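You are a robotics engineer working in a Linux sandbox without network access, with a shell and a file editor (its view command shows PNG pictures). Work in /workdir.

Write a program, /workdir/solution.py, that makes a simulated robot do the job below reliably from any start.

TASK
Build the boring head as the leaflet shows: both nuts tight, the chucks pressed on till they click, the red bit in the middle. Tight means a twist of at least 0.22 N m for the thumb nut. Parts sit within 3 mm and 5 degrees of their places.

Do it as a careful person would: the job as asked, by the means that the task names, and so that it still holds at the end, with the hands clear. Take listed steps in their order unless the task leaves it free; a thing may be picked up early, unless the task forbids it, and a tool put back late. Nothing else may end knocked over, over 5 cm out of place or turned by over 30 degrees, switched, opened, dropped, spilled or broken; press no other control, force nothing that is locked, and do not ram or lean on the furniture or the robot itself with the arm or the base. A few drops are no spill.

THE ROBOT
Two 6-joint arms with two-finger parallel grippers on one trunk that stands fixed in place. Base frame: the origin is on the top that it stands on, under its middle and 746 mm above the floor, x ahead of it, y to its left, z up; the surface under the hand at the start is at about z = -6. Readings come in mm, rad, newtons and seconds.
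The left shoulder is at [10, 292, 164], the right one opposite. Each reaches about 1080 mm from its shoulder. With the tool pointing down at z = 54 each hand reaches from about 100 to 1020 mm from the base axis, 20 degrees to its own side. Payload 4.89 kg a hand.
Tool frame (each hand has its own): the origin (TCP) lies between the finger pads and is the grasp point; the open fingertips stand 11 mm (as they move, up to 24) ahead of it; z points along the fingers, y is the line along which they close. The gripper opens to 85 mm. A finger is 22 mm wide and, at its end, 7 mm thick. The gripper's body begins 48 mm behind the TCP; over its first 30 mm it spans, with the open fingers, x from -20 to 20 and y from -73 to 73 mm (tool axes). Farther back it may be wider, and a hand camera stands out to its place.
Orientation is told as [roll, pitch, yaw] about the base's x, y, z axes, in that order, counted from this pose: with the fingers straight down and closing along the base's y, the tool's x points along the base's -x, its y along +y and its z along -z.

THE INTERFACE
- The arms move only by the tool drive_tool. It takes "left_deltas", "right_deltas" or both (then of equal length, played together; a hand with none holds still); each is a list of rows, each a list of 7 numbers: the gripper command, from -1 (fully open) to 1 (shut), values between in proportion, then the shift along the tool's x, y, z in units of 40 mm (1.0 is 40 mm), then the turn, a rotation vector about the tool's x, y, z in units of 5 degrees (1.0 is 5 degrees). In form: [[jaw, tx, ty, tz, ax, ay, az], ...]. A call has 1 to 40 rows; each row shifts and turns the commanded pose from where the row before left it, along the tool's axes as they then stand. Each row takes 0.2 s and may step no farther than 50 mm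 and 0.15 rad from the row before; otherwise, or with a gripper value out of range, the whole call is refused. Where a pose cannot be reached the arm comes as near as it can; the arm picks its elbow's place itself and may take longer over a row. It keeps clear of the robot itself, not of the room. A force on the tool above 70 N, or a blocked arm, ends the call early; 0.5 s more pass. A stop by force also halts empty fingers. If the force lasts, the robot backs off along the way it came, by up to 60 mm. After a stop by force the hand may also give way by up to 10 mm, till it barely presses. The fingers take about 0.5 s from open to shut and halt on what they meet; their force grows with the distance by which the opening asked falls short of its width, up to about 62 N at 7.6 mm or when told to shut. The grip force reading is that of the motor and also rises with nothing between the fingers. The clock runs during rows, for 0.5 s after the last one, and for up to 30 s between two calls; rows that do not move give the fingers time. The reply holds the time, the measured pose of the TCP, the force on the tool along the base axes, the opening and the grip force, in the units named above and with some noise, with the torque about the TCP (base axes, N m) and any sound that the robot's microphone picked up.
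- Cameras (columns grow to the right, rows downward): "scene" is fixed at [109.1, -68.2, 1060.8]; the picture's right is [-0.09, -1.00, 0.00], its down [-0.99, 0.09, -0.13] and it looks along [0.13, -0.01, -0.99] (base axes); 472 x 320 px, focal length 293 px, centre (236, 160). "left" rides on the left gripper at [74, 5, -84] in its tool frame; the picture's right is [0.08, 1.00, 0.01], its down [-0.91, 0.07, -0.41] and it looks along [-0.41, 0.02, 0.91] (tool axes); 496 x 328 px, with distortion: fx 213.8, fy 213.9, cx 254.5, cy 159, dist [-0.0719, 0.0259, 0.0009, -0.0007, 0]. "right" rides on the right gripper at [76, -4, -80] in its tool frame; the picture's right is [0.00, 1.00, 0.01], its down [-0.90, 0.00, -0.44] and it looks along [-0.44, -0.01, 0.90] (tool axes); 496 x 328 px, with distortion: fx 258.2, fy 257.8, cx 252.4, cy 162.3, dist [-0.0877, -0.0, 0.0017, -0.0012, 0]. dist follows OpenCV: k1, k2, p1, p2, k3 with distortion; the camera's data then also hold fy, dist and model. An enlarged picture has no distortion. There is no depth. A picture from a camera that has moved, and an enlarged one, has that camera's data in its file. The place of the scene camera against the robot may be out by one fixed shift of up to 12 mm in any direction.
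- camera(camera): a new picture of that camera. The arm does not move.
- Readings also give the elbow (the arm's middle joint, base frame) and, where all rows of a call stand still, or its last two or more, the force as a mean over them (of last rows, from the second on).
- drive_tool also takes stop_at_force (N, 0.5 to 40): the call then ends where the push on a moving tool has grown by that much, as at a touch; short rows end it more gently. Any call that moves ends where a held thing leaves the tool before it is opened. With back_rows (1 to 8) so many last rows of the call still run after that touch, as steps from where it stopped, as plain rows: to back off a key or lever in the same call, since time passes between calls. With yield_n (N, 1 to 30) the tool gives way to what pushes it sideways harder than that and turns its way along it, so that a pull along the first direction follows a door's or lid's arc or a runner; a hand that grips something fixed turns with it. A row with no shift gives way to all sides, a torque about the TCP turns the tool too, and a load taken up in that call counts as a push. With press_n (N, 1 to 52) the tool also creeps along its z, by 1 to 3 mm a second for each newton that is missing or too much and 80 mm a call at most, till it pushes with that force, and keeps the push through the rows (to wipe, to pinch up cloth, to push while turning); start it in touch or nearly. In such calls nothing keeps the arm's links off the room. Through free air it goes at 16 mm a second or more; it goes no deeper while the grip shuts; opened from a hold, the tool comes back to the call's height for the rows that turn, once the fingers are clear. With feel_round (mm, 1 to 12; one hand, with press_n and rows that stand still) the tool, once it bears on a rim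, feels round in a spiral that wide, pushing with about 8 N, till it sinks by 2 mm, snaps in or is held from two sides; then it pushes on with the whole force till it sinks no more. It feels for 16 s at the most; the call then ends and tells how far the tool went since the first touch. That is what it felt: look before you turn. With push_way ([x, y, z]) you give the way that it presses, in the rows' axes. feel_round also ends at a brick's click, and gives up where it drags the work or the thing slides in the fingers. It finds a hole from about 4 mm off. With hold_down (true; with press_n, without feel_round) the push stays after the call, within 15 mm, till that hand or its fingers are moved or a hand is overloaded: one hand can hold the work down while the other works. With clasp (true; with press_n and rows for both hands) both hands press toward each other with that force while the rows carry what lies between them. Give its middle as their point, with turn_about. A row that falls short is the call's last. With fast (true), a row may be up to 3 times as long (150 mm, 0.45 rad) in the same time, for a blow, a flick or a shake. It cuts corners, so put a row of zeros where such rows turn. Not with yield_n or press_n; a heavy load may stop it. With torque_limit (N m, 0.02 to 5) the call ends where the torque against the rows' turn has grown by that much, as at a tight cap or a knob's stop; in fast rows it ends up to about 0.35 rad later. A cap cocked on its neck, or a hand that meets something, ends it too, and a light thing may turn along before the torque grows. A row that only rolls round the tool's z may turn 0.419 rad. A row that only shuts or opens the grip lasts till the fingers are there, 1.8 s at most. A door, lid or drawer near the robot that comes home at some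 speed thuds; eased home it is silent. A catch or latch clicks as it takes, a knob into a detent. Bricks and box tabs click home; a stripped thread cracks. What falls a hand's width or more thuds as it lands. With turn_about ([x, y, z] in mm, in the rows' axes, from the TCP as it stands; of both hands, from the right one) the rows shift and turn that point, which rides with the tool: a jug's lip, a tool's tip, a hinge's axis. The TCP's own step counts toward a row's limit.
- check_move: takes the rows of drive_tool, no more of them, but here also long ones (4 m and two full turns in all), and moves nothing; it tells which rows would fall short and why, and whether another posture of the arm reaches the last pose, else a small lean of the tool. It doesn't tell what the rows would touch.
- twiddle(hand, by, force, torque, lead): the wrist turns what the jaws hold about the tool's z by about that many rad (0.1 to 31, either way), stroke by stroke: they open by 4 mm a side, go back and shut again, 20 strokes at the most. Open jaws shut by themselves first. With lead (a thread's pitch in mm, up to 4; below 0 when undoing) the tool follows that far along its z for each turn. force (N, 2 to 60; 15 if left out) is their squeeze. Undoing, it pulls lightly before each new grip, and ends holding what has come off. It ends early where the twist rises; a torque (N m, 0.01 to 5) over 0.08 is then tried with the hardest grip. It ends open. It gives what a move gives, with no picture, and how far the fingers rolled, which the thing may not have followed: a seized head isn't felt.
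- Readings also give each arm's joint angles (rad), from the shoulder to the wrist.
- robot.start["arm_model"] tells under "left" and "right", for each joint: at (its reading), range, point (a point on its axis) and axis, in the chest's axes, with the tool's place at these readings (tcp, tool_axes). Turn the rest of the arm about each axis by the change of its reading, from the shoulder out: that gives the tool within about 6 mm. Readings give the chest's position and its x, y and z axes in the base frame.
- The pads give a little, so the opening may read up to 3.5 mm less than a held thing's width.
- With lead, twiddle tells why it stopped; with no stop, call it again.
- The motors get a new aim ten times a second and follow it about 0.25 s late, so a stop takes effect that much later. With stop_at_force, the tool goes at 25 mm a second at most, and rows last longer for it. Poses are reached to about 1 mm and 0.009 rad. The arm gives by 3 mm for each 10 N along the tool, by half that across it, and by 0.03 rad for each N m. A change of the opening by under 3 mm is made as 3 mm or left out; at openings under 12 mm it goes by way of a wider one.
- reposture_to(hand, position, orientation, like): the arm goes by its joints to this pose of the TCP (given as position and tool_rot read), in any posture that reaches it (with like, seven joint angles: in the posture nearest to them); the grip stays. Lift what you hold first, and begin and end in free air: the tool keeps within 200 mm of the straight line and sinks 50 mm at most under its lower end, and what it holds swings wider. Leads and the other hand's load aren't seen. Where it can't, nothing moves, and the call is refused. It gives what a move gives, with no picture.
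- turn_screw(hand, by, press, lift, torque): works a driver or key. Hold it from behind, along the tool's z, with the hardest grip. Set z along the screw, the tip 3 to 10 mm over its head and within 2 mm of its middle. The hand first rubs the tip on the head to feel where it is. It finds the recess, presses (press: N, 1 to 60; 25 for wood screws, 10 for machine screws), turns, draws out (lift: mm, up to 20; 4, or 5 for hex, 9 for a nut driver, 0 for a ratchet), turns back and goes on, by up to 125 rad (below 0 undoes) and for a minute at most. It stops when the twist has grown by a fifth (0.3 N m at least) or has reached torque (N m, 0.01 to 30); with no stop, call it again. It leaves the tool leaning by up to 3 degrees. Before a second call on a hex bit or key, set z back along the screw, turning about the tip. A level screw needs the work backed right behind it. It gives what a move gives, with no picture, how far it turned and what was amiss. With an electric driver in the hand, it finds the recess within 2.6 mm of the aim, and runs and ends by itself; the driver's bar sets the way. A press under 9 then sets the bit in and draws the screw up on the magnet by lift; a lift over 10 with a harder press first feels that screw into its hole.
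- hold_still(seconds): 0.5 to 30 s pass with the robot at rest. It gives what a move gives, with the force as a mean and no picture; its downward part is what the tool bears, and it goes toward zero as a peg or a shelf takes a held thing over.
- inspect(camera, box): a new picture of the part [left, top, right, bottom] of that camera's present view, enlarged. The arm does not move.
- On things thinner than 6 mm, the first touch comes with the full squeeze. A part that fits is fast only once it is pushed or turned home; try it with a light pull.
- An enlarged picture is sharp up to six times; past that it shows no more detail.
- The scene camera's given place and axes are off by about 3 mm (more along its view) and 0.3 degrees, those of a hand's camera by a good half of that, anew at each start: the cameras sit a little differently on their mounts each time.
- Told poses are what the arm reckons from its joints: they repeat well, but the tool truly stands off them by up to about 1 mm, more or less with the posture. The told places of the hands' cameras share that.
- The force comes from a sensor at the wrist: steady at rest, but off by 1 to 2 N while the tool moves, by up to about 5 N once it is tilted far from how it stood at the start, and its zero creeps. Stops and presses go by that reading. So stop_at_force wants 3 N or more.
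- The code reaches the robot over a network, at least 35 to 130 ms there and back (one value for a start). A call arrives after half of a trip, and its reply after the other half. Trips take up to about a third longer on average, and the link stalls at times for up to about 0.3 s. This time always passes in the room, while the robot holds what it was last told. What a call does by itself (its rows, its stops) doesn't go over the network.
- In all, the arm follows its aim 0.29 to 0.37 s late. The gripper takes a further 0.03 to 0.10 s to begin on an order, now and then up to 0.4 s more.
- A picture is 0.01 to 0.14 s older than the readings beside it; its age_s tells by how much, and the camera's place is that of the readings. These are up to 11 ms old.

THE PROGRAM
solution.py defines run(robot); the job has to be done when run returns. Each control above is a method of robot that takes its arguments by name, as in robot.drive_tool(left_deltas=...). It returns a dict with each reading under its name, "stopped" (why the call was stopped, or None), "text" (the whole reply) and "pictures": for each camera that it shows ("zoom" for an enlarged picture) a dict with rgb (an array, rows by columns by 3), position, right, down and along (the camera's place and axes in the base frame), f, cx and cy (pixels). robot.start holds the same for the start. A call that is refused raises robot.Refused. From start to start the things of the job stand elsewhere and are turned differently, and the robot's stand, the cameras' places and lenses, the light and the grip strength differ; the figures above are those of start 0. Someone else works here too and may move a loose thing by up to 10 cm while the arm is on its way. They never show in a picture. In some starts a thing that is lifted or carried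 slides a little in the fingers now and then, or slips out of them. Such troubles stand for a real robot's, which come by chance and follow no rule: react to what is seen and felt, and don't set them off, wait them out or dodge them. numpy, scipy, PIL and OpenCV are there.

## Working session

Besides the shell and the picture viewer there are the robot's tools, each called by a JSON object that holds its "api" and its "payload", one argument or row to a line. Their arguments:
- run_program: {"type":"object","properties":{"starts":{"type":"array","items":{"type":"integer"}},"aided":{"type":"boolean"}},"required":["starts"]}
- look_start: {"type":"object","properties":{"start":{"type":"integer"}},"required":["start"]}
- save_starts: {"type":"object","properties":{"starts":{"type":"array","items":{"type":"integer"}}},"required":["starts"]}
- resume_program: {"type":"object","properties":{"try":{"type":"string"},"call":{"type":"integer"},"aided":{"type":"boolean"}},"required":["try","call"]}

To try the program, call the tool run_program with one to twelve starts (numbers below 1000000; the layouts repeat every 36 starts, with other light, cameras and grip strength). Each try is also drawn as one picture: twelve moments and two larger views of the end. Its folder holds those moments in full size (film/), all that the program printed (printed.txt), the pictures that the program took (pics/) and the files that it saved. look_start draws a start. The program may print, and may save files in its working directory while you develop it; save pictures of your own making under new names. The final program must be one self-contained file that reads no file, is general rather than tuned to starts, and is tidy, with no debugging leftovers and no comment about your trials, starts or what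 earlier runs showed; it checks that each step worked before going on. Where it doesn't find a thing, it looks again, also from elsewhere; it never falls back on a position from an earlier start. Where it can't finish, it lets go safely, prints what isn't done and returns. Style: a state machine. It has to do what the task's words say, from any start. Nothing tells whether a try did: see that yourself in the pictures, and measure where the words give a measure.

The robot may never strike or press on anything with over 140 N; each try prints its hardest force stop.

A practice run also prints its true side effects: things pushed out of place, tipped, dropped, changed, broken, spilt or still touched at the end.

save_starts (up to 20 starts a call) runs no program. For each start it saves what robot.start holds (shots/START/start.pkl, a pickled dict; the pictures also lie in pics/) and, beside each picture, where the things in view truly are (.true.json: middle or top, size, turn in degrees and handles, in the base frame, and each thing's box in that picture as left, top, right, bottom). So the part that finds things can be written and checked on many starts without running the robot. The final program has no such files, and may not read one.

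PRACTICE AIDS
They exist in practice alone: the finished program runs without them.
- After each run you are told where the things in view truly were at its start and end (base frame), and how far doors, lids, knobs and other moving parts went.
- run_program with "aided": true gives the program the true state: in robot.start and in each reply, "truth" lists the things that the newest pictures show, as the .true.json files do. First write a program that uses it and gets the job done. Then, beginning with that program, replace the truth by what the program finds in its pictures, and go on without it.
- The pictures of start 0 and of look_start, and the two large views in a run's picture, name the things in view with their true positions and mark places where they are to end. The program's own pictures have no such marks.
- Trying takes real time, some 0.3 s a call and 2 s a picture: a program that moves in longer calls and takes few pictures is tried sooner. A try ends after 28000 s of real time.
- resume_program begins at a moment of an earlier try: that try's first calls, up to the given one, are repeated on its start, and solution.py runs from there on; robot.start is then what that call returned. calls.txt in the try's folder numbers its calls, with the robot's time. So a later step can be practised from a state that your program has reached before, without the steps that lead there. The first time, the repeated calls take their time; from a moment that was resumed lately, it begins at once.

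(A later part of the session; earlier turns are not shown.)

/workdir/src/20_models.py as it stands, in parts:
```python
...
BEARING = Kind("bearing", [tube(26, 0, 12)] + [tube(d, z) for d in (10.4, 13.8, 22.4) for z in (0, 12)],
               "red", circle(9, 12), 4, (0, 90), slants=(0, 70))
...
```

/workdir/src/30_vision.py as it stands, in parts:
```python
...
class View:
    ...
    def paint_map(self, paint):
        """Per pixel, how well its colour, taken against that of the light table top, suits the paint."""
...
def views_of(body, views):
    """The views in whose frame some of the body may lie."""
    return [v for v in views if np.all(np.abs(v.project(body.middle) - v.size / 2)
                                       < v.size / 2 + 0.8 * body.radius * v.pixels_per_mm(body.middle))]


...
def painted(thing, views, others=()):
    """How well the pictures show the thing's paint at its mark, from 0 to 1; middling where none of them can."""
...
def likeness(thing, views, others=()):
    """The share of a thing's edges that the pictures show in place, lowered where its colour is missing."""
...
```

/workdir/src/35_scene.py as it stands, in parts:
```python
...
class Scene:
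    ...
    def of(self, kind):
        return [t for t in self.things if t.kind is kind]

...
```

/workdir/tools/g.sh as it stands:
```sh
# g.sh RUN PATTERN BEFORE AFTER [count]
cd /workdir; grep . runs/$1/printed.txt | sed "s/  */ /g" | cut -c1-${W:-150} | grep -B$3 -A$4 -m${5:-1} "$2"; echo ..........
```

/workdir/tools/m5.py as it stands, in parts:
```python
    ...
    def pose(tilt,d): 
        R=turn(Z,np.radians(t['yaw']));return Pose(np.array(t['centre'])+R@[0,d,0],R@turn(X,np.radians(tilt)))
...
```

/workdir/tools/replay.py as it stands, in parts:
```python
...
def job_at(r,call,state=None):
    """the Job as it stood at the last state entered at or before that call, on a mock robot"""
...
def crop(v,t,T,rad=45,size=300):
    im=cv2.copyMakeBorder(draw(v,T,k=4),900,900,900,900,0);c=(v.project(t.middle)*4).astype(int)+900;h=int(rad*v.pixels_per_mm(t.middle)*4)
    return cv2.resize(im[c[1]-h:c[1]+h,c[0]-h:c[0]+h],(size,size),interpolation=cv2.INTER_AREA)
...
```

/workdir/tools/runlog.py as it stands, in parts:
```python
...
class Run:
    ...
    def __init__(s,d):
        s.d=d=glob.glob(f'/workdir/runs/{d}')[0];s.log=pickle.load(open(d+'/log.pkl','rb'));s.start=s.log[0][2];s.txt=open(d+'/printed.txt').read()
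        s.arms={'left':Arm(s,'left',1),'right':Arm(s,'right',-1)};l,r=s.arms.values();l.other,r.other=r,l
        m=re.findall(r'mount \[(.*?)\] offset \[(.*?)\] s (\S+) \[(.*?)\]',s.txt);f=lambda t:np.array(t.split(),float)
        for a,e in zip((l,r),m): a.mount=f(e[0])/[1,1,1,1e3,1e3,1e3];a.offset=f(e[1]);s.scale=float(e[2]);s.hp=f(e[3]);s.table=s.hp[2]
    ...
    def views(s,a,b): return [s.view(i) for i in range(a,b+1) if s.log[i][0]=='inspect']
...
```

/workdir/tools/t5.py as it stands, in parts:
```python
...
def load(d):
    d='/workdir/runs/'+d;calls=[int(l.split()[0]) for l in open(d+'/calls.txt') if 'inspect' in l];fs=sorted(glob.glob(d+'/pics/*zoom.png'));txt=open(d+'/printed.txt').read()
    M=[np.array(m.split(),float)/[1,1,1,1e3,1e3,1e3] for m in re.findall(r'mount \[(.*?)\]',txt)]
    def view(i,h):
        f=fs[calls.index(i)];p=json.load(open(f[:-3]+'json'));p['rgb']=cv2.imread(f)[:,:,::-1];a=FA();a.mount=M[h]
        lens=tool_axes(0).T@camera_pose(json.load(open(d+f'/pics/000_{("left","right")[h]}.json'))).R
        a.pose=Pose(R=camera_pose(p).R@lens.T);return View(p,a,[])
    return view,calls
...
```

```bash
cd /workdir && export OMP_NUM_THREADS=1 OPENBLAS_NUM_THREADS=1 && cat tools/runlog.py && cat > /tmp/v18.py <<'EOF'
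exec(open('/workdir/tools/replay.py').read())
r=Run('022_start18') if not Run.__init__.__code__.co_argcount>2 else Run('022',18)
print(r.d)
EOF
python3 /tmp/v18.py; grep -n "DOUBT\|SEARCH" runs/022_start18/printed.txt | grep DOUBT | cut -c1-100
```

```text
exec(open('/workdir/tools/env.py').read())
import re
class Run:
    class Refused(Exception): pass
    def __init__(s,d):
        s.d=d=glob.glob(f'/workdir/runs/{d}')[0];s.log=pickle.load(open(d+'/log.pkl','rb'));s.start=s.log[0][2];s.txt=open(d+'/printed.txt').read()
        s.arms={'left':Arm(s,'left',1),'right':Arm(s,'right',-1)};l,r=s.arms.values();l.other,r.other=r,l
        m=re.findall(r'mount \[(.*?)\] offset \[(.*?)\] s (\S+) \[(.*?)\]',s.txt);f=lambda t:np.array(t.split(),float)
        for a,e in zip((l,r),m): a.mount=f(e[0])/[1,1,1,1e3,1e3,1e3];a.offset=f(e[1]);s.scale=float(e[2]);s.hp=f(e[3]);s.table=s.hp[2]
    def reply(s,i):
        r=dict(s.log[i][2]);r['pictures']={n:dict(p,rgb=cv2.imdecode(p['rgb'],1)) for n,p in r['pictures'].items()};return r
    def camera(s,camera): return s.reply(1 if camera=='left' else 2)
    def inspect(s,**k): return s.reply(s.i)
    def view(s,i):
        while s.log[i][0]!='inspect': i-=1
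        s.i=i
        for a in s.arms.values(): a.note(next(e[2] for e in s.log[i::-1] if a.name+'_position' in e[2]))
        a=s.arms[s.log[i][1]['camera']];v=a.picture([0]*4);v.tool=a.pose;v.i=i;return v
    def views(s,a,b): return [s.view(i) for i in range(a,b+1) if s.log[i][0]=='inspect']
    def truth(s,i):
        t=s.log[i][2].get('truth',[]);t=t['things'] if isinstance(t,dict) else t
        return [true_thing(x,s.scale) for x in t if x['name'] in NAMES]
    def near(s,v,kind=None):
        return min((t for t in s.truth(v.i) if kind in(None,t.kind)),key=lambda t:norm(v.project(t.middle)-v.size/2))
/workdir/runs/022_start18
25:DOUBT:  bearing 0.00 [389.2 142.5  28. ] t90 y75
32:DOUBT:  bearing 0.00 [ 252.  -160.1   27.3] t90 y-17
37:DOUBT:  bearing 0.00 [245.2  76.4  13.2] t90 y-84
42:DOUBT:  bearing 0.00 [433.  356.1  28.1] t90 y-106
61:DOUBT:  bearing 0.00 [ 258.8 -158.    27.3] t90 y-104
68:DOUBT:  bearing 0.00 [ 317.1 -166.1   27.3] t90 y168
136:DOUBT:  bearing 0.00 [ 186.1 -385.8    7. ] t90 y-55
143:DOUBT:  bearing 0.31 [ 242.3 -376.2   27.2] t90 y77
150:DOUBT:  bearing 0.00 [ 253.1 -371.1   27.3] t90 y166
155:DOUBT:  bearing 0.33 [ 300.9 -189.    27.1] t90 y169
162:DOUBT:  bearing 0.00 [ 276.  -165.    27.5] t90 y-105
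175:DOUBT:  bearing 0.00 [ 264.6 -159.    34.5] t90 y-104
180:DOUBT:  bearing 0.00 [ 295.1 -167.5   27.5] t90 y-102
189:DOUBT:  bearing 0.00 [377.9 147.1  10.1] t93 y75
194:DOUBT:  bearing 0.00 [385.8 153.9  28. ] t90 y165
201:DOUBT:  bearing 0.00 [335.4 151.   28. ] t90 y-12
208:DOUBT:  bearing 0.21 [334.7 159.9  28.1] t90 y-13
215:DOUBT:  bearing 0.00 [340.7 153.7  28. ] t90 y76
220:DOUBT:  bearing 0.00 [433.3 337.2  28. ] t90 y-15
233:DOUBT:  bearing 0.24 [ 248.1 -169.2   34.6] t90 y-15
242:DOUBT:  bearing 0.00 [ 317.8 -171.    34.5] t90 y-100
251:DOUBT:  bearing 0.32 [ 309.6 -165.2   27.3] t90 y167
264:DOUBT:  bearing 0.00 [ 278.8 -157.4   27.3] t90 y84
269:DOUBT:  bearing 0.33 [ 218.9 -372.9   27.3] t90 y74
276:DOUBT:  bearing 0.00 [ 253.4 -159.9   34.4] t90 y-14
285:DOUBT:  bearing 0.00 [ 255.4 -362.4   27.3] t90 y165
292:DOUBT:  bearing 0.00 [ 303.8 -177.5   27.3] t90 y166
311:DOUBT:  bearing 0.00 [ 261.9 -142.6   27.2] t90 y-20
322:DOUBT:  bearing 0.00 [ 266.8 -160.4   27.3] t90 y-104
327:DOUBT:  bearing 0.32 [ 302.8 -167.2   27.3] t90 y-104
334:DOUBT:  bearing 0.00 [ 233.  -395.8    7. ] t90 y178
339:DOUBT:  bearing 0.00 [ 297.6 -195.6   34.5] t90 y164
344:DOUBT:  bearing 0.31 [ 252.3 -226.    34.5] t90 y-123
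349:DOUBT:  bearing 0.00 [ 248.1 -384.    27.2] t90 y74
365:DOUBT:  bearing 0.00 [333.9 138.9  27.9] t90 y-3
378:DOUBT:  bearing 0.00 [433.5 335.8  28. ] t90 y165
```

```bash
cd /workdir && export OMP_NUM_THREADS=1 OPENBLAS_NUM_THREADS=1 && cat > /tmp/v18.py <<'EOF'
exec(open('/workdir/tools/replay.py').read())
r=Run('022_start18')
S=pickle.load(open(r.d+'/scenes.pkl','rb'))
ims=[]
for a,b in ((103,109),(299,305),(385,395),(401,407)):
    j=job_at(r,b)
    t=[t for t in j.scene.of(BEARING) if t.pose.tilt>1][-1]
    vs=views_of(t,r.views(a,b))
    row=[]
    for v in vs[:2]:
        print(a,b,v.i,t.middle,t.score,likeness(t,[v],j.scene.large),painted(t,[v],j.scene.large))
        row.append(crop(v,t,[t],70))
        pm=v.paint_map('red');v2=r.view(v.i);v2.rgb=np.dstack([(pm*255).astype(np.uint8)]*3)
        row.append(crop(v2,t,[t],70))
    while len(row)<4: row.append(np.zeros_like(row[0]))
    ims.append(np.hstack(row))
cv2.imwrite('/tmp/a.png',np.vstack(ims))
EOF
python3 /tmp/v18.py
```

```text
103 109 107 [389.24 142.48  27.98] 0.5528868149628684 0.5513215111002319 0.36
299 305 305 [ 186.14 -385.84    7.  ] 0.6949498986456885 0.6938530790370033 0.36
385 395 385 [ 242.32 -376.21   27.22] 0.5913731102202152 0.08611229869660643 0.36
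385 395 393 [ 242.32 -376.21   27.22] 0.5913731102202152 0.5764411222570972 0.36
401 407 401 [ 253.07 -371.07   27.32] 0.6188415070618244 0.15554449150839347 0.36
401 407 404 [ 253.07 -371.07   27.32] 0.6188415070618244 0.7043075763775787 0.36
```

View /tmp/a.png

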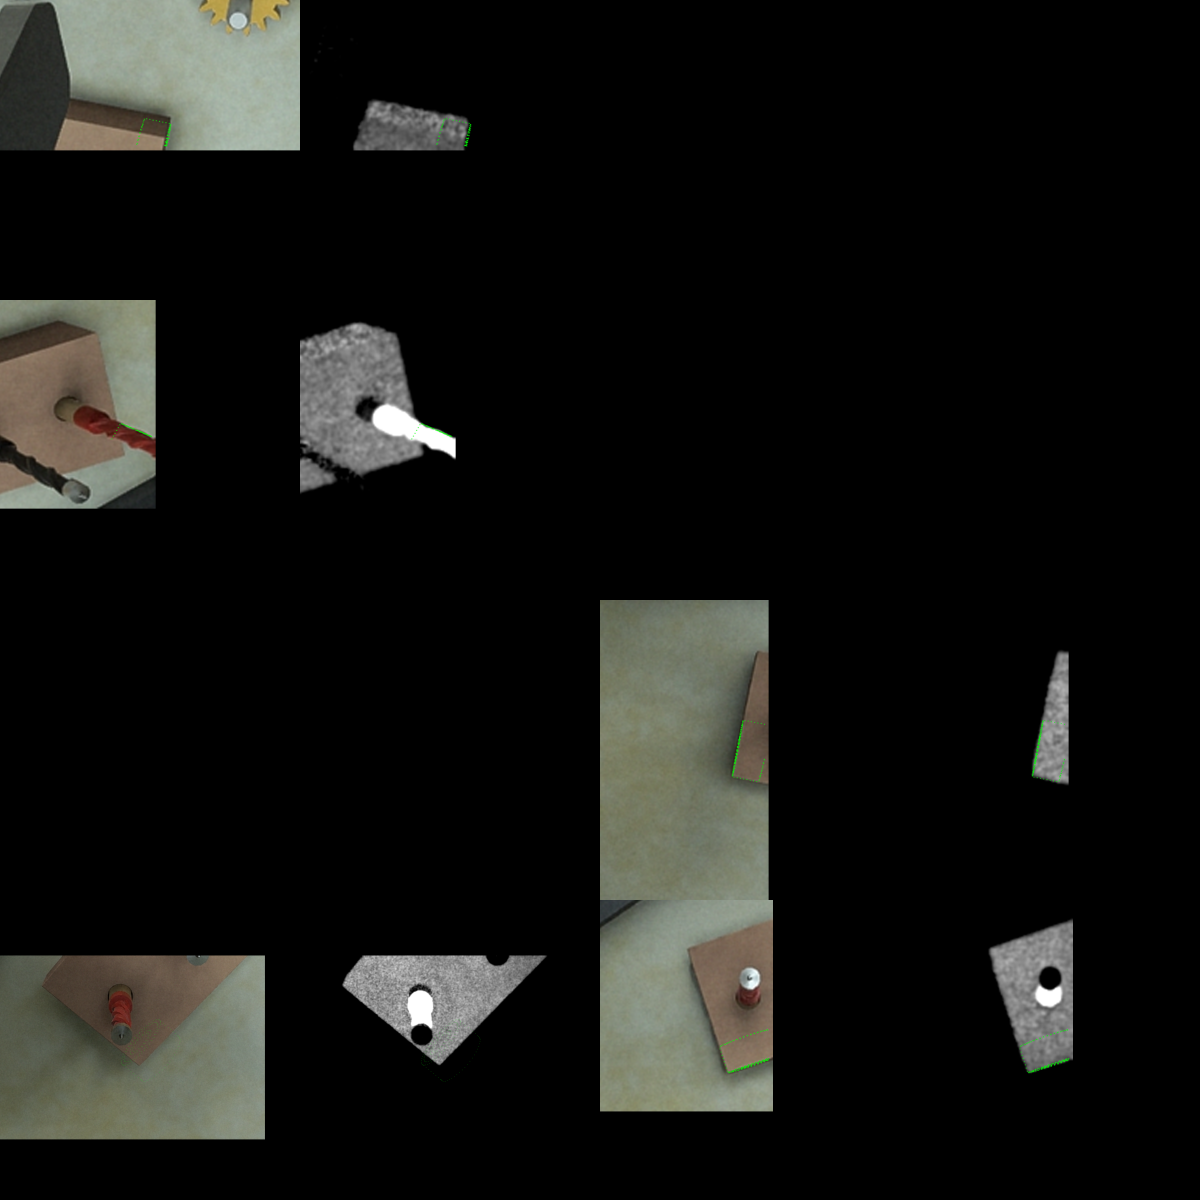

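```bash
cd /workdir && grep DOUBT runs/022_start{15,16,17,40,45,48,55}/printed.txt | cut -c1-120; echo; W=170 sh tools/g.sh 022_start15 'limit at 70' 12 8; echo;  W=170 sh tools/g.sh 022_start16 'limit at 70' 8 10
```

```text
runs/022_start15/printed.txt:DOUBT:  chuck 0.45 [ 333.1 -253.6   36.5] t5 y-0
runs/022_start15/printed.txt:DOUBT:  chuck 0.00 [ 281.3 -110.2   38. ] t93 y23
runs/022_start15/printed.txt:DOUBT:  washer 0.40 [ 340.  -309.4   23.3] t20 y-101
runs/022_start15/printed.txt:DOUBT:  chuck 0.00 [ 398.2 -185.3   22.4] t8 y-61
runs/022_start15/printed.txt:DOUBT:  chuck 0.47 [ 411.2 -181.2    8.6] t93 y-83
runs/022_start16/printed.txt:DOUBT:  spindle 0.00 [294.1 412.2  24.1] t0 y14
runs/022_start17/printed.txt:DOUBT:  chuck 0.00 [ 396.7 -199.9    3.2] t93 y124
runs/022_start40/printed.txt:DOUBT:  chuck 0.00 [ 382.9 -345.3    2.3] t93 y4
runs/022_start45/printed.txt:DOUBT:  chuck 0.48 [ 435.7 -103.4    4. ] t93 y90
runs/022_start48/printed.txt:DOUBT:  chuck 0.00 [388.    2.7   4.8] t93 y-11
runs/022_start55/printed.txt:DOUBT:  chuck 0.00 [ 135.  -331.8   14.9] t180 y-132
runs/022_start55/printed.txt:DOUBT:  chuck 0.43 [ 150.1 -493.7    2.3] t93 y-92
runs/022_start55/printed.txt:DOUBT:  chuck 0.40 [ 241.2 -277.1    2.3] t93 y173

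 checked TRUE[ 0. 0. -0.3] t0
872s #531 >EXAMINE r washer
 plans 23 2.0s 10.5 (22, 4, 15, 2) o36 True
 plans 7 0.4s 9.1 (22, 4, 15, 2) o36 True
 confirm washer 0.75 [ 340.1 -310.7 23. ] t20 y-102 moved [-0.1 -0.6 -0.6] TRUE[-0.1 0.7 1. ] t20
878s #537 >APPROACH r washer
 plans 9 0.7s 6.6 (22, 1.1, 0, 0) o36 True
 confirm washer 0.75 [ 340. -310.6 23.3] t20 y-101 moved [-0.1 0.1 0.3] TRUE[0. 0.6 0.7] t20
 plans 11 0.7s 5.5 (22, 1.1, 0, 0) o36 True
 PLAN 5 (22, 1.1, 0, 0) o36 lean20 skew0
889s #542 >PICK r washer
 #543 dr stop_5 p[ 340.5 -312.5 47.1] F[-1 0 2] o36.0 TOUCH 
 #544 dr p[ 340.1 -312.7 48.9] F[0 0 0] o18.8 the force on the tool passed its limit at 70 N (the readings are from after the stop) 
PICK: the washer has slipped from the fingers
896s #545 >RECOVER r washer
898s #548 >EXAMINE r washer
 plans 21 2.1s 10.7 (22, 4, 15, 2) o36 True
 plans 9 0.6s 8.3 (22, 4, 15, 2) o36 True
 confirm washer 0.40 [ 340. -309.4 23.3] t20 y-101 moved [0. 0. 0.] TRUE[17. -1.6 -3.3] t0
DOUBT: washer 0.40 [ 340. -309.4 23.3] t20 y-101
919s #557 >SEARCH l washer
..........

547s #312 >FASTEN l spindle
 #316 dr stop_4 p[272.9 -2.2 63.6] F[0 0 1] o23.6 TOUCH 
 #318 dr press52 p[273. -2.4 63.8] F[ 0 -2 52] o9.9 
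 touch +1.27
 #324 dr stop_4 p[272.8 -2.5 63.6] F[0 0 1] o23.6 TOUCH 
 #326 dr press52 p[272.9 -2.6 63.8] F[ 0 -1 53] o9.5 
 touch +1.27
 #332 dr stop_4 p[272.9 -2.8 63.7] F[0 0 1] o23.6 TOUCH 
 #334 dr press52 p[272.7 -2.6 63.8] F[0 0 2] o9.5 the force on the tool passed its limit at 70 N (the readings are from after the stop) 
 touch +1.27
594s #336 >CHECK l spindle
 fit check spindle 0.71 [272.6 -2.9 48.8] t0 y24 moved [ 0.3 -0.6 1.1]
The spindle at +0 mm is seated.
 checked TRUE[ 0.7 -0.7 0.2] t0
596s #339 >EXAMINE l spindle
 plans 16 0.4s 3.6 (10, 44, 0, 0) o24 True
 plans 16 0.4s 1.6 (10, 30, 0, 0) o24 True
 confirm spindle 0.00 [294.1 412.2 24.1] t0 y14 moved [0. 0. 0.] TRUE[-75.1 54.8 -4.1] t37
DOUBT: spindle 0.00 [294.1 412.2 24.1] t0 y14
..........
```

```bash
cd /workdir && cat src/40_arm.py src/50_planning.py
```

```text
# ---------------------------------------------------------------- the arms

ROW_SHIFT, GENTLE_SHIFT, ROW_TWIST, ROWS_PER_CALL = 40.0, 25.0, 0.14, 40


class Setback(Exception):
    """A move or a step did not go as planned."""


class Load(NamedTuple):
    """A held part, its pose in the tool's frame and its width between the pads."""
    part: Thing
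    hold: Pose
    width: float

    def tool_for(self, pose):
        return pose * self.hold.inv()


class Arm(Linkage):
    """An arm with its hand and camera.

    mount corrects the camera's told place (shift and turn in the tool's axes), and offset
    brings the arm's told positions into line with the other arm's at the housing.
    """

    def __init__(self, robot, name, side):
        super().__init__(side)
        self.robot, self.name, self.load, self.other = robot, name, None, None
        self.mount, self.offset, self.calibrated, self.clicked = np.zeros(6), np.zeros(3), False, False
        self.note(robot.start)
        self.asked = min(self.opening, WIDE_OPEN)
        self.optics = robot.camera(camera=name)["pictures"][name]
        self.lens = self.pose.inv() * camera_pose(self.optics)

    def note(self, reply):
        self.pose = Pose(reply[f"{self.name}_position"] + self.offset, tool_axes(*reply[f"{self.name}_tool_rot"][::-1]))
        self.q = np.delete(reply[f"{self.name}_joint angles"], 2)
        self.opening = reply[f"{self.name}_opening"]
        self.stopped = reply["stopped"] or ""
        self.clicked |= "heard: snap" in reply["text"]
        if self.load:
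            part = self.load.part
            part.pose = self.pose * self.load.hold
            if self.opening < self.load.width - 4.5:
                self.load = None
                raise Setback(f"the {part.kind.name} has slipped from the fingers")

    def rows(self, poses):
        steps = [a.inv() * b for a, b in zip([self.pose] + poses, poses)]
        return [np.r_[1 - 2 * self.asked / WIDE_OPEN, s.p / 40, rotvec(s.R) / (5 * DEG)].tolist() for s in steps]

    def can_follow(self, poses):
        poses = poses[::-(len(poses) // ROWS_PER_CALL + 1)][::-1]
        return "every row is in reach" in self.robot.check_move(**{f"{self.name}_deltas": self.rows(poses)})["text"]

    def drive(self, poses, **options):
        rows = self.rows(poses)
        for first in range(0, len(rows), ROWS_PER_CALL):
            self.note(self.robot.drive_tool(**{f"{self.name}_deltas": rows[first:first + ROWS_PER_CALL]}, **options))
            if self.stopped:
                break

    def follow(self, poses, opening=None):
        """Goes through free air and comes to rest at the last pose."""
        self.asked = self.asked if opening is None else opening
        self.drive(poses + poses[-1:])
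        if self.stopped or norm(self.pose.p - poses[-1].p) > 25:
            raise Setback(f"the {self.name} hand did not get where it was sent ({self.stopped or 'out of reach'})")

    def move(self, goal):
        self.follow(self.pose.steps_to(goal, GENTLE_SHIFT, ROW_TWIST))

    def rise(self, height):
        self.move(self.pose.shifted(height * Z))

    def feel(self, goal, force=4.0, step=2.0):
        """Goes slowly toward the goal; tells whether it touched something on the way."""
        self.drive(self.pose.steps_to(goal, step, ROW_TWIST), stop_at_force=force)
        return bool(self.stopped)

    def press(self, force, poses=None, feel_round=0):
        """Pushes straight down; the hand gives way to the sides, or else feels around for a hole."""
        options = {"feel_round": feel_round} if feel_round else {"yield_n": 2}
        self.drive(poses or 12 * [self.pose], press_n=force, push_way=(-Z @ self.pose.R).tolist(), **options)

    def grip(self, opening):
        self.asked, self.load = opening, None
        self.drive([self.pose])

    def twiddle(self, by, lead, **options):
        self.note(self.robot.twiddle(hand=self.name, by=by, lead=lead, **options))
        self.asked = self.opening

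    @lru_cache(None)
    def hand(self, opening):
        """The solids of the hand in the tool's frame."""
        x, y, z = self.lens.p
        return tuple(finger_solids(opening) + [tube(84, -285, -78), box(34, 50, -115, -68, -39),
                                               box(38, 36, z - 30, z + 6, x + 4, y), box(x, 30, z - 40, z - 5, x / 2)])

    @lru_cache(None)
    def hand_points(self, opening):
        """Points on the hand, and for each a 0 if it lies on the fingers' ends, else a 1."""
        ends = np.vstack([s.surface(4) for s in self.hand(opening)[:4]])
        rest = np.vstack([s.surface(11) for s in self.hand(opening)[4:]])
        return np.vstack([ends, rest]), np.r_[np.zeros(len(ends)), np.ones(len(rest))]

    def bodies(self, pose=None, margin=0):
        """The links and the hand, as they stand or as they would with the tool at a pose."""
        links = self.links(self.joints(pose) if pose else self.q)
        hand = Body(pose or self.pose, self.hand(round(self.opening)))
        return [link_body(start, end, radius + margin) for start, end, radius in links] + [hand]

    def picture(self, frame):
        reply = self.robot.inspect(camera=self.name, box=[int(round(edge)) for edge in frame])
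        fingers = Body(self.pose, finger_solids(self.load.width if self.load else self.opening))
        return View(reply["pictures"]["zoom"], self, [fingers] + TRUNK + FOOT_PLATES + self.bodies()[:2] + self.other.bodies())

    def look(self, point, radius):
        """An enlarged picture of what lies within the radius of a point."""
        optics, local = self.optics, (self.pose * self.lens).into(point)
        size = np.array(optics["rgb"].shape[1::-1])
        ray = local[:2] / local[2]
        middle = [optics["cx"], optics["cy"]] + optics["f"] * ray * (1 + optics["dist"][0] * ray @ ray)
        half = size * np.clip(radius * optics["f"] * np.hypot(1, norm(ray)) / local[2] / size[1], 1 / 12, 1 / 2)
        middle = np.clip(middle, half, size - half)
        return self.picture([*(middle - half), *(middle + half)])

    def look_around(self):
        """Four enlarged pictures that cover what the camera sees ahead of the fingers."""
        size = np.tile(self.optics["rgb"].shape[1::-1], 2)
        return [self.picture(size * [x, y, x + 0.45, y + 0.42]) for x in (0.08, 0.47) for y in (0.0, 0.32)]


# ---------------------------------------------------------------- planning

CRUISE_GAP, ARM_GAP, CRUISE_FLOOR, HOVER = 12.0, 12.0, 72.0, 55.0
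DETOURS = ((360, 140), (450, -200))
SKEWS = np.array([0, 12, -12, 24, -24]) * DEG
# Ways to look at a point: the tool's pitch and the line of sight's slant to the fingers in degrees, and a cost.
VANTAGES = ((18, 14, 0), (0, 22, 1), (-22, 22, 2), (22, 5, 3), (45, 22, 3), (40, 8, 4))
PARK_BEARINGS = np.array([-18, -7, 5, 17, 40, 65, 95, 125]) * DEG


class Plan(NamedTuple):
    """A grasp: where the tool goes, from where and how wide it comes, and whether its load can go to the seat."""
    cost: float
    tool: Pose
    hover: Pose
    grip: Grip
    opening: float
    load: Load
    direct: bool = False


class Space:
    """The room in which an arm can move, with one part left out and the other hand at some pose.

    All of the hand but the fingers' ends counts as thicker by the margin.
    """

    def __init__(self, arm, scene, without=None, other_at=None, margin=4.0):
        self.arm, self.scene, self.other_at, self.margin = arm, scene, other_at, margin
        self.other_arm = arm.other.bodies(other_at, ARM_GAP)
        self.bodies = scene.besides(without) + scene.fixtures + TRUNK + self.other_arm
        self.middles, self.radii = np.array([b.middle for b in self.bodies]), np.array([b.radius for b in self.bodies])

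    def gaps(self, tool, opening, load=None, leeway=0.0):
        """The free room at points all over the hand, the outer links and the load."""
        q = self.arm.joints(tool, leeway)
        if q is None:
            return np.array([-99.0])
        points, bulky = self.arm.hand_points(round(opening))
        needs = self.margin * bulky
        if load:
            carried = load.part.at(load.hold).surface(8)
            points, needs = np.vstack([points, carried]), np.r_[needs, np.zeros(len(carried))]
        links = self.arm.links(q)
        points = tool.out(points)
        gaps = np.min([link_body(*link).distance(points) for link in links[:2]], axis=0)
        for start, end, radius in links[2:]:
            inset = 0.6 * radius * unit(end - start)
            points = np.vstack([points, np.linspace(start + inset, end - inset, 9)])
            needs, gaps = np.r_[needs, 9 * [radius]], np.r_[gaps, 9 * [999]]
        gaps = np.minimum(gaps, points[:, 2] - self.scene.table)
        apart = np.sqrt((points ** 2).sum(1) - 2 * self.middles @ points.T + (self.middles ** 2).sum(1)[:, None] + 1e-6)
        for k in np.flatnonzero((apart - needs).min(1) < self.radii + 20):
            gaps = np.minimum(gaps, self.bodies[k].distance(points, needs + 20))
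        return gaps - needs

    def crowding(self, tool, opening, least):
        """A cost for how near things come to the hand; infinite where they come nearer than the least."""
        gaps = self.gaps(tool, opening)
        return np.sqrt(np.sum(ramp(gaps, 7, 0) ** 2)) / 2 if gaps.min() > least else np.inf

    def nearness(self, tool, opening):
        """A cost for coming within the berth that the robot keeps around its shoulders."""
        points = tool.out(self.arm.hand_points(round(opening))[0])
        shoulders = TRUNK[2:] + self.arm.bodies(tool)[:1] + self.other_arm[:1]
        return 40 * ramp(min(body.distance(points, 40).min() for body in shoulders), 34, 18)

    def room(self, tool, opening):
        """The least free room around the arm and its load."""
        return self.gaps(tool, opening, self.arm.load, 0.15).min()

    def effort(self, tool, q=None):
        """A cost for the joints' way to a pose."""
        goal = self.arm.joints(tool)
        return np.inf if goal is None else 0.4 * np.abs(goal - (self.arm.q if q is None else q)).max()

    def swings(self, stops, height):
        """Poses from stop to stop at one height, with all joints turning evenly."""
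        joints = [self.arm.joints(Pose([*stop.p[:2], height], stop.R), 0.15) for stop in stops]
        if any(q is None for q in joints):
            return []
        poses = [self.arm.tool_at(q) for a, b in zip(joints, joints[1:]) for q in np.linspace(a, b, int(np.abs(b - a).max() / 0.125) + 2)]
        return [Pose([*pose.p[:2], height], pose.R) for pose in poses]

    def route(self, goal, opening):
        """A clear way to the goal, as low as may be: up, across and down. None if there is none."""
        def least(pose):
            return min(CRUISE_GAP, *(gap + 0.1 * norm(pose.p[:2] - xy) - 3 for xy, gap in ends))

        start = self.arm.pose
        vias = [[]] + [[Pose([x, y * self.arm.side, 0], tool_axes(0))] for x, y in DETOURS]
        ends = [(end.p[:2], self.room(end, opening)) for end in (start, goal)]
        low, high = sorted((start.p[2], goal.p[2]))
        heights = [*(high + np.array([0, 35, 70, 120, 190, 280])), *np.arange(low, high, 45)[::-1]]
        for via, height in product(vias, heights):
            across = self.swings([start, *via, goal], height)
            poses = through([start, *across, goal], ROW_SHIFT, ROW_TWIST)
            if across and all(self.room(pose, opening) > least(pose) for pose in poses):
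                return poses
        return None

    def reach(self, goal, opening, onward=()):
        """Takes the hand to the goal, if there is a way and the arm can go on to the onward poses."""
        poses = self.route(goal, opening)
        if not poses or not self.arm.can_follow(poses + list(onward)):
            return False
        self.arm.follow(poses, None if self.arm.load else opening)
        return True

    def withdraw(self, height):
        """Lifts the hand by the height: straight up, or else after backing out from under what is in the way."""
        arm, start = self.arm, self.arm.pose
        least = min(self.room(start, arm.opening), 5) - 3
        asides = np.vstack([0 * Z, circle(70), circle(140), circle(220)])
        for aside, back in product(asides, (0 * Z, HOVER * Z, -HOVER * start.z)):
            shifts = np.cumsum([0 * Z, back, aside, max(height - back[2], 0) * Z], axis=0)
            poses = through([start.shifted(shift) for shift in shifts], GENTLE_SHIFT, ROW_TWIST)
            if all(self.room(pose, arm.opening) > least for pose in poses) and arm.can_follow(poses):
                return arm.follow(poses)

    def parking(self, clear_of=None):
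        """A pose off to the side, if asked turned so that the shoulder leaves the room over a point free."""
        def room(pose):
            column = clear_of + np.outer(np.arange(0, 400, 40), Z)
            return min(170, *(body.distance(column, 200).min() for body in arm.bodies(pose)[1:]))

        arm, wall = self.arm, self.scene.fixtures[0]
        poses = [Pose(arm.shoulder + turn(Z, a) @ [335, 0, 240], tool_axes(a)) for a in arm.side * PARK_BEARINGS]
        poses[1:] = takewhile(lambda pose: all(wall.distance(b.surface(40)).min() > 25 for b in arm.bodies(pose)), poses[1:])
        usual = poses[:4][-1]
        return usual if clear_of is None else max([usual] + poses, key=room)

    def vantage(self, point, distance, yaw, pitch, slant):
        """The tool's pose from which the camera sees the point at a slant from the fingers' direction."""
        axes = tool_axes(yaw, pitch)
        return Pose(point - axes @ (self.arm.lens.p + distance * turn(Y, -slant) @ Z), axes)

    def face(self, point, distance, away_from=None):
        """Brings the camera to where it sees the point, if asked from another side than a given eye."""
        options = []
        for yaw, (pitch, slant, cost), farther in product(range(0, 360, 30), VANTAGES, (0, 1, 2)):
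            tool = self.vantage(point, distance + 80 * farther, yaw * DEG, pitch * DEG, slant * DEG)
            if away_from is None or angle_between(tool.out(self.arm.lens.p) - point, away_from - point) > 20 * DEG:
                options.append((cost + 1.5 * farther + self.effort(tool), tool))
        tools = (tool for _, tool in sorted(options, key=lambda option: option[0])
                 if self.gaps(tool, WIDE_OPEN).min() > CRUISE_GAP and self.in_sight(point, tool))
        return any(self.reach(tool, WIDE_OPEN) for tool in islice(tools, 20))

    def in_sight(self, point, tool):
        own = [link_body(*link) for link in self.arm.links(self.arm.joints(tool))[:2]]
        points, eye = point + circle(18, 10), tool.out(self.arm.lens.p)
        return not any(body.hides(points, eye).any() for body in own + TRUNK + self.arm.other.bodies())

    def grasps(self, part, grip, most_lean=50, step=15):
        """The tool's poses for a grip on a part as it lies."""
        spins = np.arange(2) * np.pi if part.kind.large else heading(Z @ part.pose.R) + np.arange(0, 360, step) * DEG
        for spin, lean, aside in product(spins, {grip.lean, -grip.lean}, {grip.aside, -grip.aside}):
            axes = tool_axes(spin, lean * DEG) @ turn(Z, grip.roll * DEG)
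            back = [aside, 0, fingertip(grip.width * part.scale) - grip.beyond * part.scale]
            tool = part.pose * Pose(grip.height * part.scale * Z - axes @ back, axes)
            if angle_between(tool.z, -Z) < most_lean * DEG:
                yield tool

    def way_in(self, tool, opening):
        """A pose from which the hand can go straight to the given one: over it, or else behind it. None if there is none."""
        ways = (way for way in (Z, -tool.z) if all(self.gaps(tool.shifted(d * way), opening).min() > 0.3 for d in (8, 20, 35, HOVER)))
        return next((tool.shifted(HOVER * way) for way in ways), None)

    def seatings(self, load, poses, q=None):
        """Costs and poses of the tool for the load at one of the poses, the best first."""
        tools = [load.tool_for(pose) for pose in poses]
        options = [(self.effort(t, q) + self.crowding(t.shifted(2.5 * Z), load.width + 8, 0), t) for t in tools]
        return sorted((option for option in options if option[0] < np.inf), key=lambda option: option[0])

    def free_spots(self, near):
        """Places on the table with room all around, those near a point first."""
        spots = Chart.GRID[::7, ::7][cv2.erode(self.scene.top.astype(np.uint8), np.ones((41, 41)))[::7, ::7] > 0]
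        spots = spots + self.scene.table * Z
        room = np.min([body.distance(spots + 10 * Z, 200) - (70 if body in TRUNK or body.radius > 200 else 0)
                       for body in self.bodies], axis=0)
        costs = norm(spots - near, axis=1) / 8 - np.minimum(room, 65) + 999 * (norm(spots - self.arm.shoulder, axis=1) < 340)
        for _ in range(7):
            spot = spots[costs.argmin()]
            costs[norm(spots - spot, axis=1) < 100] = np.inf
            yield spot

    def set_downs(self, load, tool, spots):
        """The ways to lay the load on one of the spots, the handiest rest first: its number and the tool's pose."""
        for (number, tilt), spot in product(enumerate(load.part.kind.rests), spots):
            axes = turn(Y, tilt) @ turn(Z, -heading(Z @ load.hold.R))
            if angle_between(load.tool_for(Pose(R=axes)).z, -Z) > 52 * DEG or not stable(load.part.kind, tilt):
                continue
            poses = [load.part.at(Pose(R=turn(Z, yaw) @ axes)).resting(spot).pose for yaw in np.arange(0, 360, 30) * DEG]
            goals = (goal for _, goal in self.seatings(load, poses, self.arm.joints(tool, 0.15)))
            for goal in islice((goal for goal in goals if self.is_handy(load.part.at(goal * load.hold))), 3):
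                yield number, goal

    def is_handy(self, part):
        """Whether there is ample room for the best grip that a part allows as it lies."""
        for grip in GRIPS[part.kind]:
            tools = [tool for tool in self.grasps(part, grip) if abs(tool.R[2, 1]) < 0.1]
            if tools:
                return any(all(self.gaps(tool.spun(part.middle, angle).shifted(10 * Z), grip.width + 14).min() > 6
                               for angle in (-15 * DEG, 15 * DEG)) for tool in tools)
        return False

    def plans(self, part, seat_poses):
        """Grasps of a part, the best first; where good ones are few, also tight ones and ones askew to it."""
        plans = self.options(part, seat_poses, 15, [0])
        if part.troubles > 1 or sum(plan.cost < 45 for plan in plans) < 4:
            tight = Space(self.arm, self.scene, None, self.other_at, 0)
            more = tight.options(part, seat_poses, 5, SKEWS if part.pose.tilt > 45 * DEG else [0])
            plans += [plan._replace(cost=plan.cost + 15) for plan in more]
        return sorted(plans, key=lambda plan: plan.cost)

    def options(self, part, seat_poses, step, skews):
        """Grasps with which a part can go to its seat or be laid down; one that is askew turns it as it shuts."""
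        plans, around = [], Space(self.arm, self.scene, part, self.other_at)
        spots, outlooks = list(around.free_spots(part.middle)), {}
        for skew, grip in product(skews, GRIPS[part.kind]):
            if sum(plan.cost < grip.cost + 2 for plan in plans) > 4 or skew and sum(plan.cost < 55 for plan in plans) > 20:
                break
            for plan in sorted(self.approaches(part, grip, step, skew), key=lambda plan: plan.cost)[:16]:
                key = (grip, *np.round(8 * plan.load.hold.z))
                if key not in outlooks:
                    outlooks[key] = around.outlook(plan.load, plan.tool, seat_poses, spots)
                if outlooks[key] < np.inf:
                    plans.append(plan._replace(cost=plan.cost + outlooks[key], direct=outlooks[key] == 0))
        return plans

    def approaches(self, part, grip, step, skew):
        """The grasps of one sort for which there is room."""
        around, width = Space(self.arm, self.scene, part, self.other_at, self.margin), grip.width * part.scale
        turned = part.at(part.pose.spun(part.out(grip.height * Z), skew))
        plays = (26, 18, 11) if skew else (14, 8, 4.5)
        for tool in (t for t in self.grasps(turned, grip, 62, step) if around.gaps(t, width).min() > 0.2):
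            cost, opening = min((self.crowding(tool, width + play, 0.3) + 14 / play, width + play) for play in plays)
            hover = cost < np.inf and self.way_in(tool, opening)
            if hover:
                cost += grip.cost + self.effort(tool) + self.nearness(tool, opening) + 20 * abs(skew)
                cost += 8 * abs(tool.R[2, 1]) + 20 * ramp(angle_between(tool.z, -Z), 48 * DEG, 62 * DEG)
                yield Plan(cost, tool, hover, grip, opening, Load(part, tool.inv() * turned.pose, width))

    def outlook(self, load, tool, seat_poses, spots):
        """The cost of what follows a grasp: none if it leads straight to the seat."""
        most_lean = (32 if stable(load.part.kind, 0) else 50) * DEG
        if angle_between(load.hold.z, -Z) < most_lean and self.seatings(load, seat_poses):
            return 0
        return 10 + 15 * next(self.set_downs(load, tool, spots), [np.inf])[0]
```

```bash
cd /workdir && for s in 15 45 55; do grep -B1 DOUBT runs/022_start$s/printed.txt | grep confirm | cut -c1-140; done; echo; grep -v '^ *#\|plans\|fit check\|foot-home\|checked' runs/022_start15/printed.txt | sed -n '/nut at +/,$p' | cut -c1-150 | head -150
```

```text
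   confirm chuck 0.45 [ 333.1 -253.6   36.5] t5 y-0 moved [15.6  2.9  1.8] TRUE[-151.1 -170.4  -27.5] t93
   confirm chuck 0.00 [ 281.3 -110.2   38. ] t93 y23 moved [0. 0. 0.] TRUE[ -99.3 -313.8  -29. ] t93
   confirm washer 0.40 [ 340.  -309.4   23.3] t20 y-101 moved [0. 0. 0.] TRUE[17.  -1.6 -3.3] t0
   confirm chuck 0.00 [ 398.2 -185.3   22.4] t8 y-61 moved [0. 0. 0.] TRUE[-53.2  -4.7 -10.4] t79
   confirm chuck 0.47 [ 411.2 -181.2    8.6] t93 y-83 moved [ 6.1 21.6 -0. ] TRUE[-0.2  0.2 -0.6] t92
   confirm chuck 0.48 [ 435.7 -103.4    4. ] t93 y90 moved [ 9.  -0.6  0.2] TRUE[-3.7  0.4 -1. ] t92
   confirm chuck 0.00 [ 135.  -331.8   14.9] t180 y-132 moved [0. 0. 0.] TRUE[133.  130.8  64.1] t0
   confirm chuck 0.43 [ 150.1 -493.7    2.3] t93 y-92 moved [12.6 11.1 -0. ] TRUE[-47.1 -82.3  -0.3] t93
   confirm chuck 0.40 [ 241.2 -277.1    2.3] t93 y173 moved [ 19.2 -13.5  -5.9] TRUE[26.8 76.1 76.7] t0

The nut at +86 mm is seated.
1437s #655 >EXAMINE r chuck
   confirm chuck 0.75 [478.8 245.1   8.6] t93 y162 moved [0.5 0.7 0.1] TRUE[ 0.2 -0.1  0.4] t93
1459s #663 >APPROACH l chuck
   confirm chuck 0.73 [478.8 245.    8.6] t93 y162 moved [-0.  -0.2  0. ] TRUE[0.2 0.  0.4] t93
   PLAN 16 (18, 24, 46, -0.5) o32 lean47 skew0
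1472s #668 >PICK l chuck
1479s #673 >LAY_DOWN l chuck
1491s #679 >EXAMINE l chuck
   confirm chuck 0.79 [446.6 164.7  21.2] t0 y0 moved [ 0.   0.  -0.7] TRUE[ 0.4  0.3 -0.2] t0
1499s #685 >APPROACH l chuck
   confirm chuck 0.80 [446.6 164.6  21.2] t0 y0 moved [-0.1 -0.1  0. ] TRUE[ 0.4  0.4 -0.2] t0
   PLAN 1 (18, 20, 0, 0) o32 lean0 skew0
1505s #690 >PICK l chuck
1512s #695 >INSERT l chuck
1528s #702 >FASTEN l chuck
1528s #702 >CHECK l chuck
The chuck at -39 mm is seated.
1530s #705 >EXAMINE l chuck
   confirm chuck 0.65 [ 103.6 -257.8    8.6] t93 y174 moved [0.3 0.1 0. ] TRUE[-0.6  0.8  0.4] t93
1569s #714 >APPROACH r chuck
   confirm chuck 0.66 [ 103.2 -257.7    8.6] t93 y174 moved [-0.3  0.1  0. ] TRUE[-0.2  0.7  0.4] t93
   PLAN 41 (46, 23, 90, 1.5) o59 lean30 skew0
1578s #719 >PICK r chuck
1586s #724 >LAY_DOWN r chuck
1596s #730 >EXAMINE r chuck
   confirm chuck 0.73 [ 413.5 -183.7    8.6] t93 y35 moved [1.4 0.6 0.4] TRUE[-0.5  0.7 -0.6] t92
1610s #736 >APPROACH r chuck
   confirm chuck 0.71 [ 413.4 -183.7    8.6] t93 y35 moved [-0. -0.  0.] TRUE[-0.4  0.7 -0.6] t92
   PLAN 16 (18, 24, 46, -0.5) o32 lean47 skew0
1626s #741 >PICK r chuck
1634s #746 >LAY_DOWN r chuck
LAY_DOWN: the chuck has slipped from the fingers
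1638s #748 >RECOVER r chuck
1641s #751 >EXAMINE r chuck
   confirm chuck 0.00 [ 398.2 -185.3   22.4] t8 y-61 moved [0. 0. 0.] TRUE[-53.2  -4.7 -10.4] t79
DOUBT:  chuck 0.00 [ 398.2 -185.3   22.4] t8 y-61
1660s #759 >SEARCH l chuck
   found  LACKS ['chuck']
1674s #767 >SEARCH r chuck
   found chuck 0.44 [ 337.8 -139.6   67.2] t93 y-83 LACKS ['chuck']
1693s #773 >SEARCH r chuck
   found  LACKS ['chuck']
1710s #779 >SEARCH r chuck
   found  LACKS ['chuck']
1726s #785 >SEARCH r chuck
   found  LACKS ['chuck']
1738s #791 >SEARCH r chuck
   found chuck 0.60 [ 345.8 -189.6    8.6] t93 y-11 LACKS []
1753s #797 >EXAMINE r chuck
   confirm chuck 0.66 [ 344.6 -190.    13.2] t79 y175 moved [-1.2 -0.4  4.5] TRUE[ 0.4  0.  -1.2] t79
1772s #803 >APPROACH r chuck
   confirm chuck 0.67 [ 344.6 -190.1   13.2] t79 y174 moved [-0.  -0.1  0. ] TRUE[ 0.4  0.1 -1.2] t79
   PLAN 34 (18, 30, 90, 7) o32 lean11 skew0
1786s #808 >PICK r chuck
1793s #813 >LAY_DOWN r chuck
1803s #819 >EXAMINE r chuck
   confirm chuck 0.68 [ 407.  -185.9    8.6] t93 y90 moved [ 0.6  0.4 -0.4] TRUE[-0.  -0.1 -0.6] t92
1818s #825 >APPROACH r chuck
   confirm chuck 0.68 [ 406.9 -185.8    8.6] t93 y90 moved [-0.1  0.   0. ] TRUE[ 0.1 -0.2 -0.6] t92
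   PLAN 36 (18, 30, 90, 7) o32 lean3 skew0
1830s #830 >PICK r chuck
1837s #835 >LAY_DOWN r chuck
1844s #841 >EXAMINE r chuck
   confirm chuck 0.71 [ 405.3 -187.1    8.6] t93 y86 moved [ 0.2 -0.   0.1] TRUE[-0.3  0.1 -0.6] t92
1859s #847 >APPROACH r chuck
   confirm chuck 0.68 [ 405.  -187.1    8.6] t93 y90 moved [-0.3 -0.   0. ] TRUE[-0.   0.1 -0.6] t92
   PLAN 36 (18, 30, 90, 7) o32 lean3 skew0
1871s #852 >PICK r chuck
1879s #857 >LAY_DOWN r chuck
1886s #863 >EXAMINE r chuck
   confirm chuck 0.68 [ 406.  -187.9    8.6] t93 y90 moved [ 0.6 -0.2  0.2] TRUE[-0.  -0.1 -0.6] t92
1901s #869 >APPROACH r chuck
   confirm chuck 0.67 [ 405.8 -187.8    8.6] t93 y90 moved [-0.2  0.   0. ] TRUE[ 0.2 -0.2 -0.6] t92
   PLAN 36 (18, 30, 90, 7) o32 lean3 skew0
1913s #874 >PICK r chuck
1920s #879 >LAY_DOWN r chuck
1928s #885 >EXAMINE r chuck
   confirm chuck 0.69 [ 405.7 -187.2    8.6] t93 y90 moved [-0.  0.  0.] TRUE[ 0.3  0.2 -0.6] t92
1942s #891 >APPROACH r chuck
   confirm chuck 0.69 [ 405.6 -187.2    8.6] t93 y90 moved [-0.1  0.   0. ] TRUE[ 0.4  0.2 -0.6] t92
   PLAN 36 (18, 30, 90, 7) o32 lean3 skew0
1953s #896 >PICK r chuck
1961s #901 >LAY_DOWN r chuck
1968s #907 >EXAMINE r chuck
   confirm chuck 0.71 [ 406.2 -186.3    8.6] t93 y87 moved [0.4 0.3 0.1] TRUE[-0.2  0.3 -0.6] t92
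1982s #913 >APPROACH r chuck
   confirm chuck 0.68 [ 406.  -186.3    8.6] t93 y90 moved [-0.2  0.  -0. ] TRUE[-0.   0.3 -0.6] t92
   PLAN 36 (18, 30, 90, 7) o32 lean3 skew0
1994s #918 >PICK r chuck
2001s #923 >LAY_DOWN r chuck
LAY_DOWN: the chuck has slipped from the fingers
2003s #925 >RECOVER r chuck
2006s #928 >EXAMINE r chuck
   confirm chuck 0.47 [ 411.2 -181.2    8.6] t93 y-83 moved [ 6.1 21.6 -0. ] TRUE[-0.2  0.2 -0.6] t92
DOUBT:  chuck 0.47 [ 411.2 -181.2    8.6] t93 y-83
2031s #936 >SEARCH l chuck
   found chuck 0.67 [ 411.6 -181.4    7.9] t93 y95 LACKS []
2045s #944 >EXAMINE r chuck
   confirm chuck 0.68 [ 411.4 -181.1    8.6] t93 y95 moved [-0.2  0.3  0.8] TRUE[-0.4  0.1 -0.6] t92
2069s #950 >APPROACH r chuck
   confirm chuck 0.64 [ 411.2 -181.2    8.6] t93 y95 moved [-0.1 -0.1  0. ] TRUE[-0.2  0.2 -0.6] t92
   PLAN 20 (18, 24, 46, -0.5) o22 lean47 skew0
2084s #955 >PICK r chuck
2091s #960 >LAY_DOWN r chuck
2103s #966 >EXAMINE r chuck
   confirm chuck 0.67 [ 405.6 -172.3   21.2] t0 y-0 moved [ 0.2 -1.2 -0. ] TRUE[ 0.4  0.3 -0.2] t0
2110s #972 >APPROACH r chuck
   confirm chuck 0.69 [ 405.3 -172.7   21.2] t0 y-0 moved [-0.3 -0.4  0. ] TRUE[ 0.7  0.7 -0.2] t0
   PLAN 1 (18, 20, 0, 0) o32 lean0 skew0
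2115s #977 >PICK r chuck
2122s #982 >INSERT r chuck
2136s #989 >FASTEN r chuck
2136s #989 >CHECK r chuck
The chuck at +0 mm is seated.
2138s #992 >EXAMINE r chuck
   confirm chuck 0.68 [ 181.6 -424.1    8.6] t93 y-65 moved [-0.1  0.   0. ] TRUE[0.4 0.1 0.4] t93
2169s #998 >APPROACH r chuck
   confirm chuck 0.65 [ 181.8 -424.     8.6] t93 y-65 moved [0.2 0.1 0. ] TRUE[0.2 0.  0.4] t93
   PLAN 60 (46, 23, 90, 1.5) o71 lean35 skew12
2190s #1003 >PICK r chuck
PICK: the fingers shut to 47.5 mm, which is not the chuck's width
2195s #1005 >RECOVER r chuck
2198s #1008 >EXAMINE r chuck
   confirm chuck 0.72 [ 177.  -425.6    8.6] t93 y-67 moved [-4.8 -1.6  0. ] TRUE[ 0.  -0.4 -0.6] t92
2248s #1017 >APPROACH l chuck
APPROACH: the left hand has no way to take the chuck
2248s #1017 >RECOVER l chuck
     x 4 left hand would fall short: row 3, 4 (row 3: the arm would meet the other arm; short by 13.0 mm and 0.0 rad; no clear posture reaches the las
     x 5 left hand would fall short: row 3, 4, 5 (row 3: the arm would meet the other arm; short by 7.0 mm and 0.0 rad; no clear posture reaches the l
     x 5 left hand would fall short: row 5 (row 5: the arm would meet the other arm; short by 11.0 mm and 0.0 rad; no clear posture reaches the last p
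2269s #1023 >EXAMINE l chuck
   confirm chuck 0.66 [ 176.7 -426.5    8.6] t93 y-67 moved [-0.2 -0.9  0. ] TRUE[ 0.3  0.5 -0.6] t92
2305s #1031 >APPROACH r chuck
   confirm chuck 0.64 [ 176.9 -426.4    8.6] t93 y-67 moved [0.1 0.1 0. ] TRUE[ 0.1  0.4 -0.6] t92
   PLAN 63 (46, 23, 90, 1.5) o71 lean40 skew12
2326s #1036 >PICK r chuck
2334s #1041 >LAY_DOWN r chuck
2350s #1048 >EXAMINE r chuck
   confirm chuck 0.67 [ 407.6 -187.3    8.6] t93 y178 moved [ 1.9 -1.1 -3.1] TRUE[-0.6  0.3 -0.6] t92
2385s #1054 >APPROACH r chuck
   confirm chuck 0.69 [ 407.5 -187.3    8.6] t93 y179 moved [-0.1 -0.   0. ] TRUE[-0.5  0.3 -0.6] t92
   PLAN 31 (18, 24, 46, -0.5) o32 lean47 skew0
2412s #1059 >PICK r chuck
2420s #1064 >LAY_DOWN r chuck
2431s #1070 >EXAMINE r chuck
   confirm chuck 0.67 [ 405.3 -171.6   21.2] t0 y0 moved [ 0.1 -0.6 -0.5] TRUE[-0.3  0.6 -0.2] t0
2441s #1076 >APPROACH r chuck
   confirm chuck 0.68 [ 405.1 -172.    21.2] t0 y0 moved [-0.2 -0.4  0. ] TRUE[-0.1  1.  -0.2] t0
   PLAN 1 (18, 20, 0, 0) o32 lean0 skew0
```

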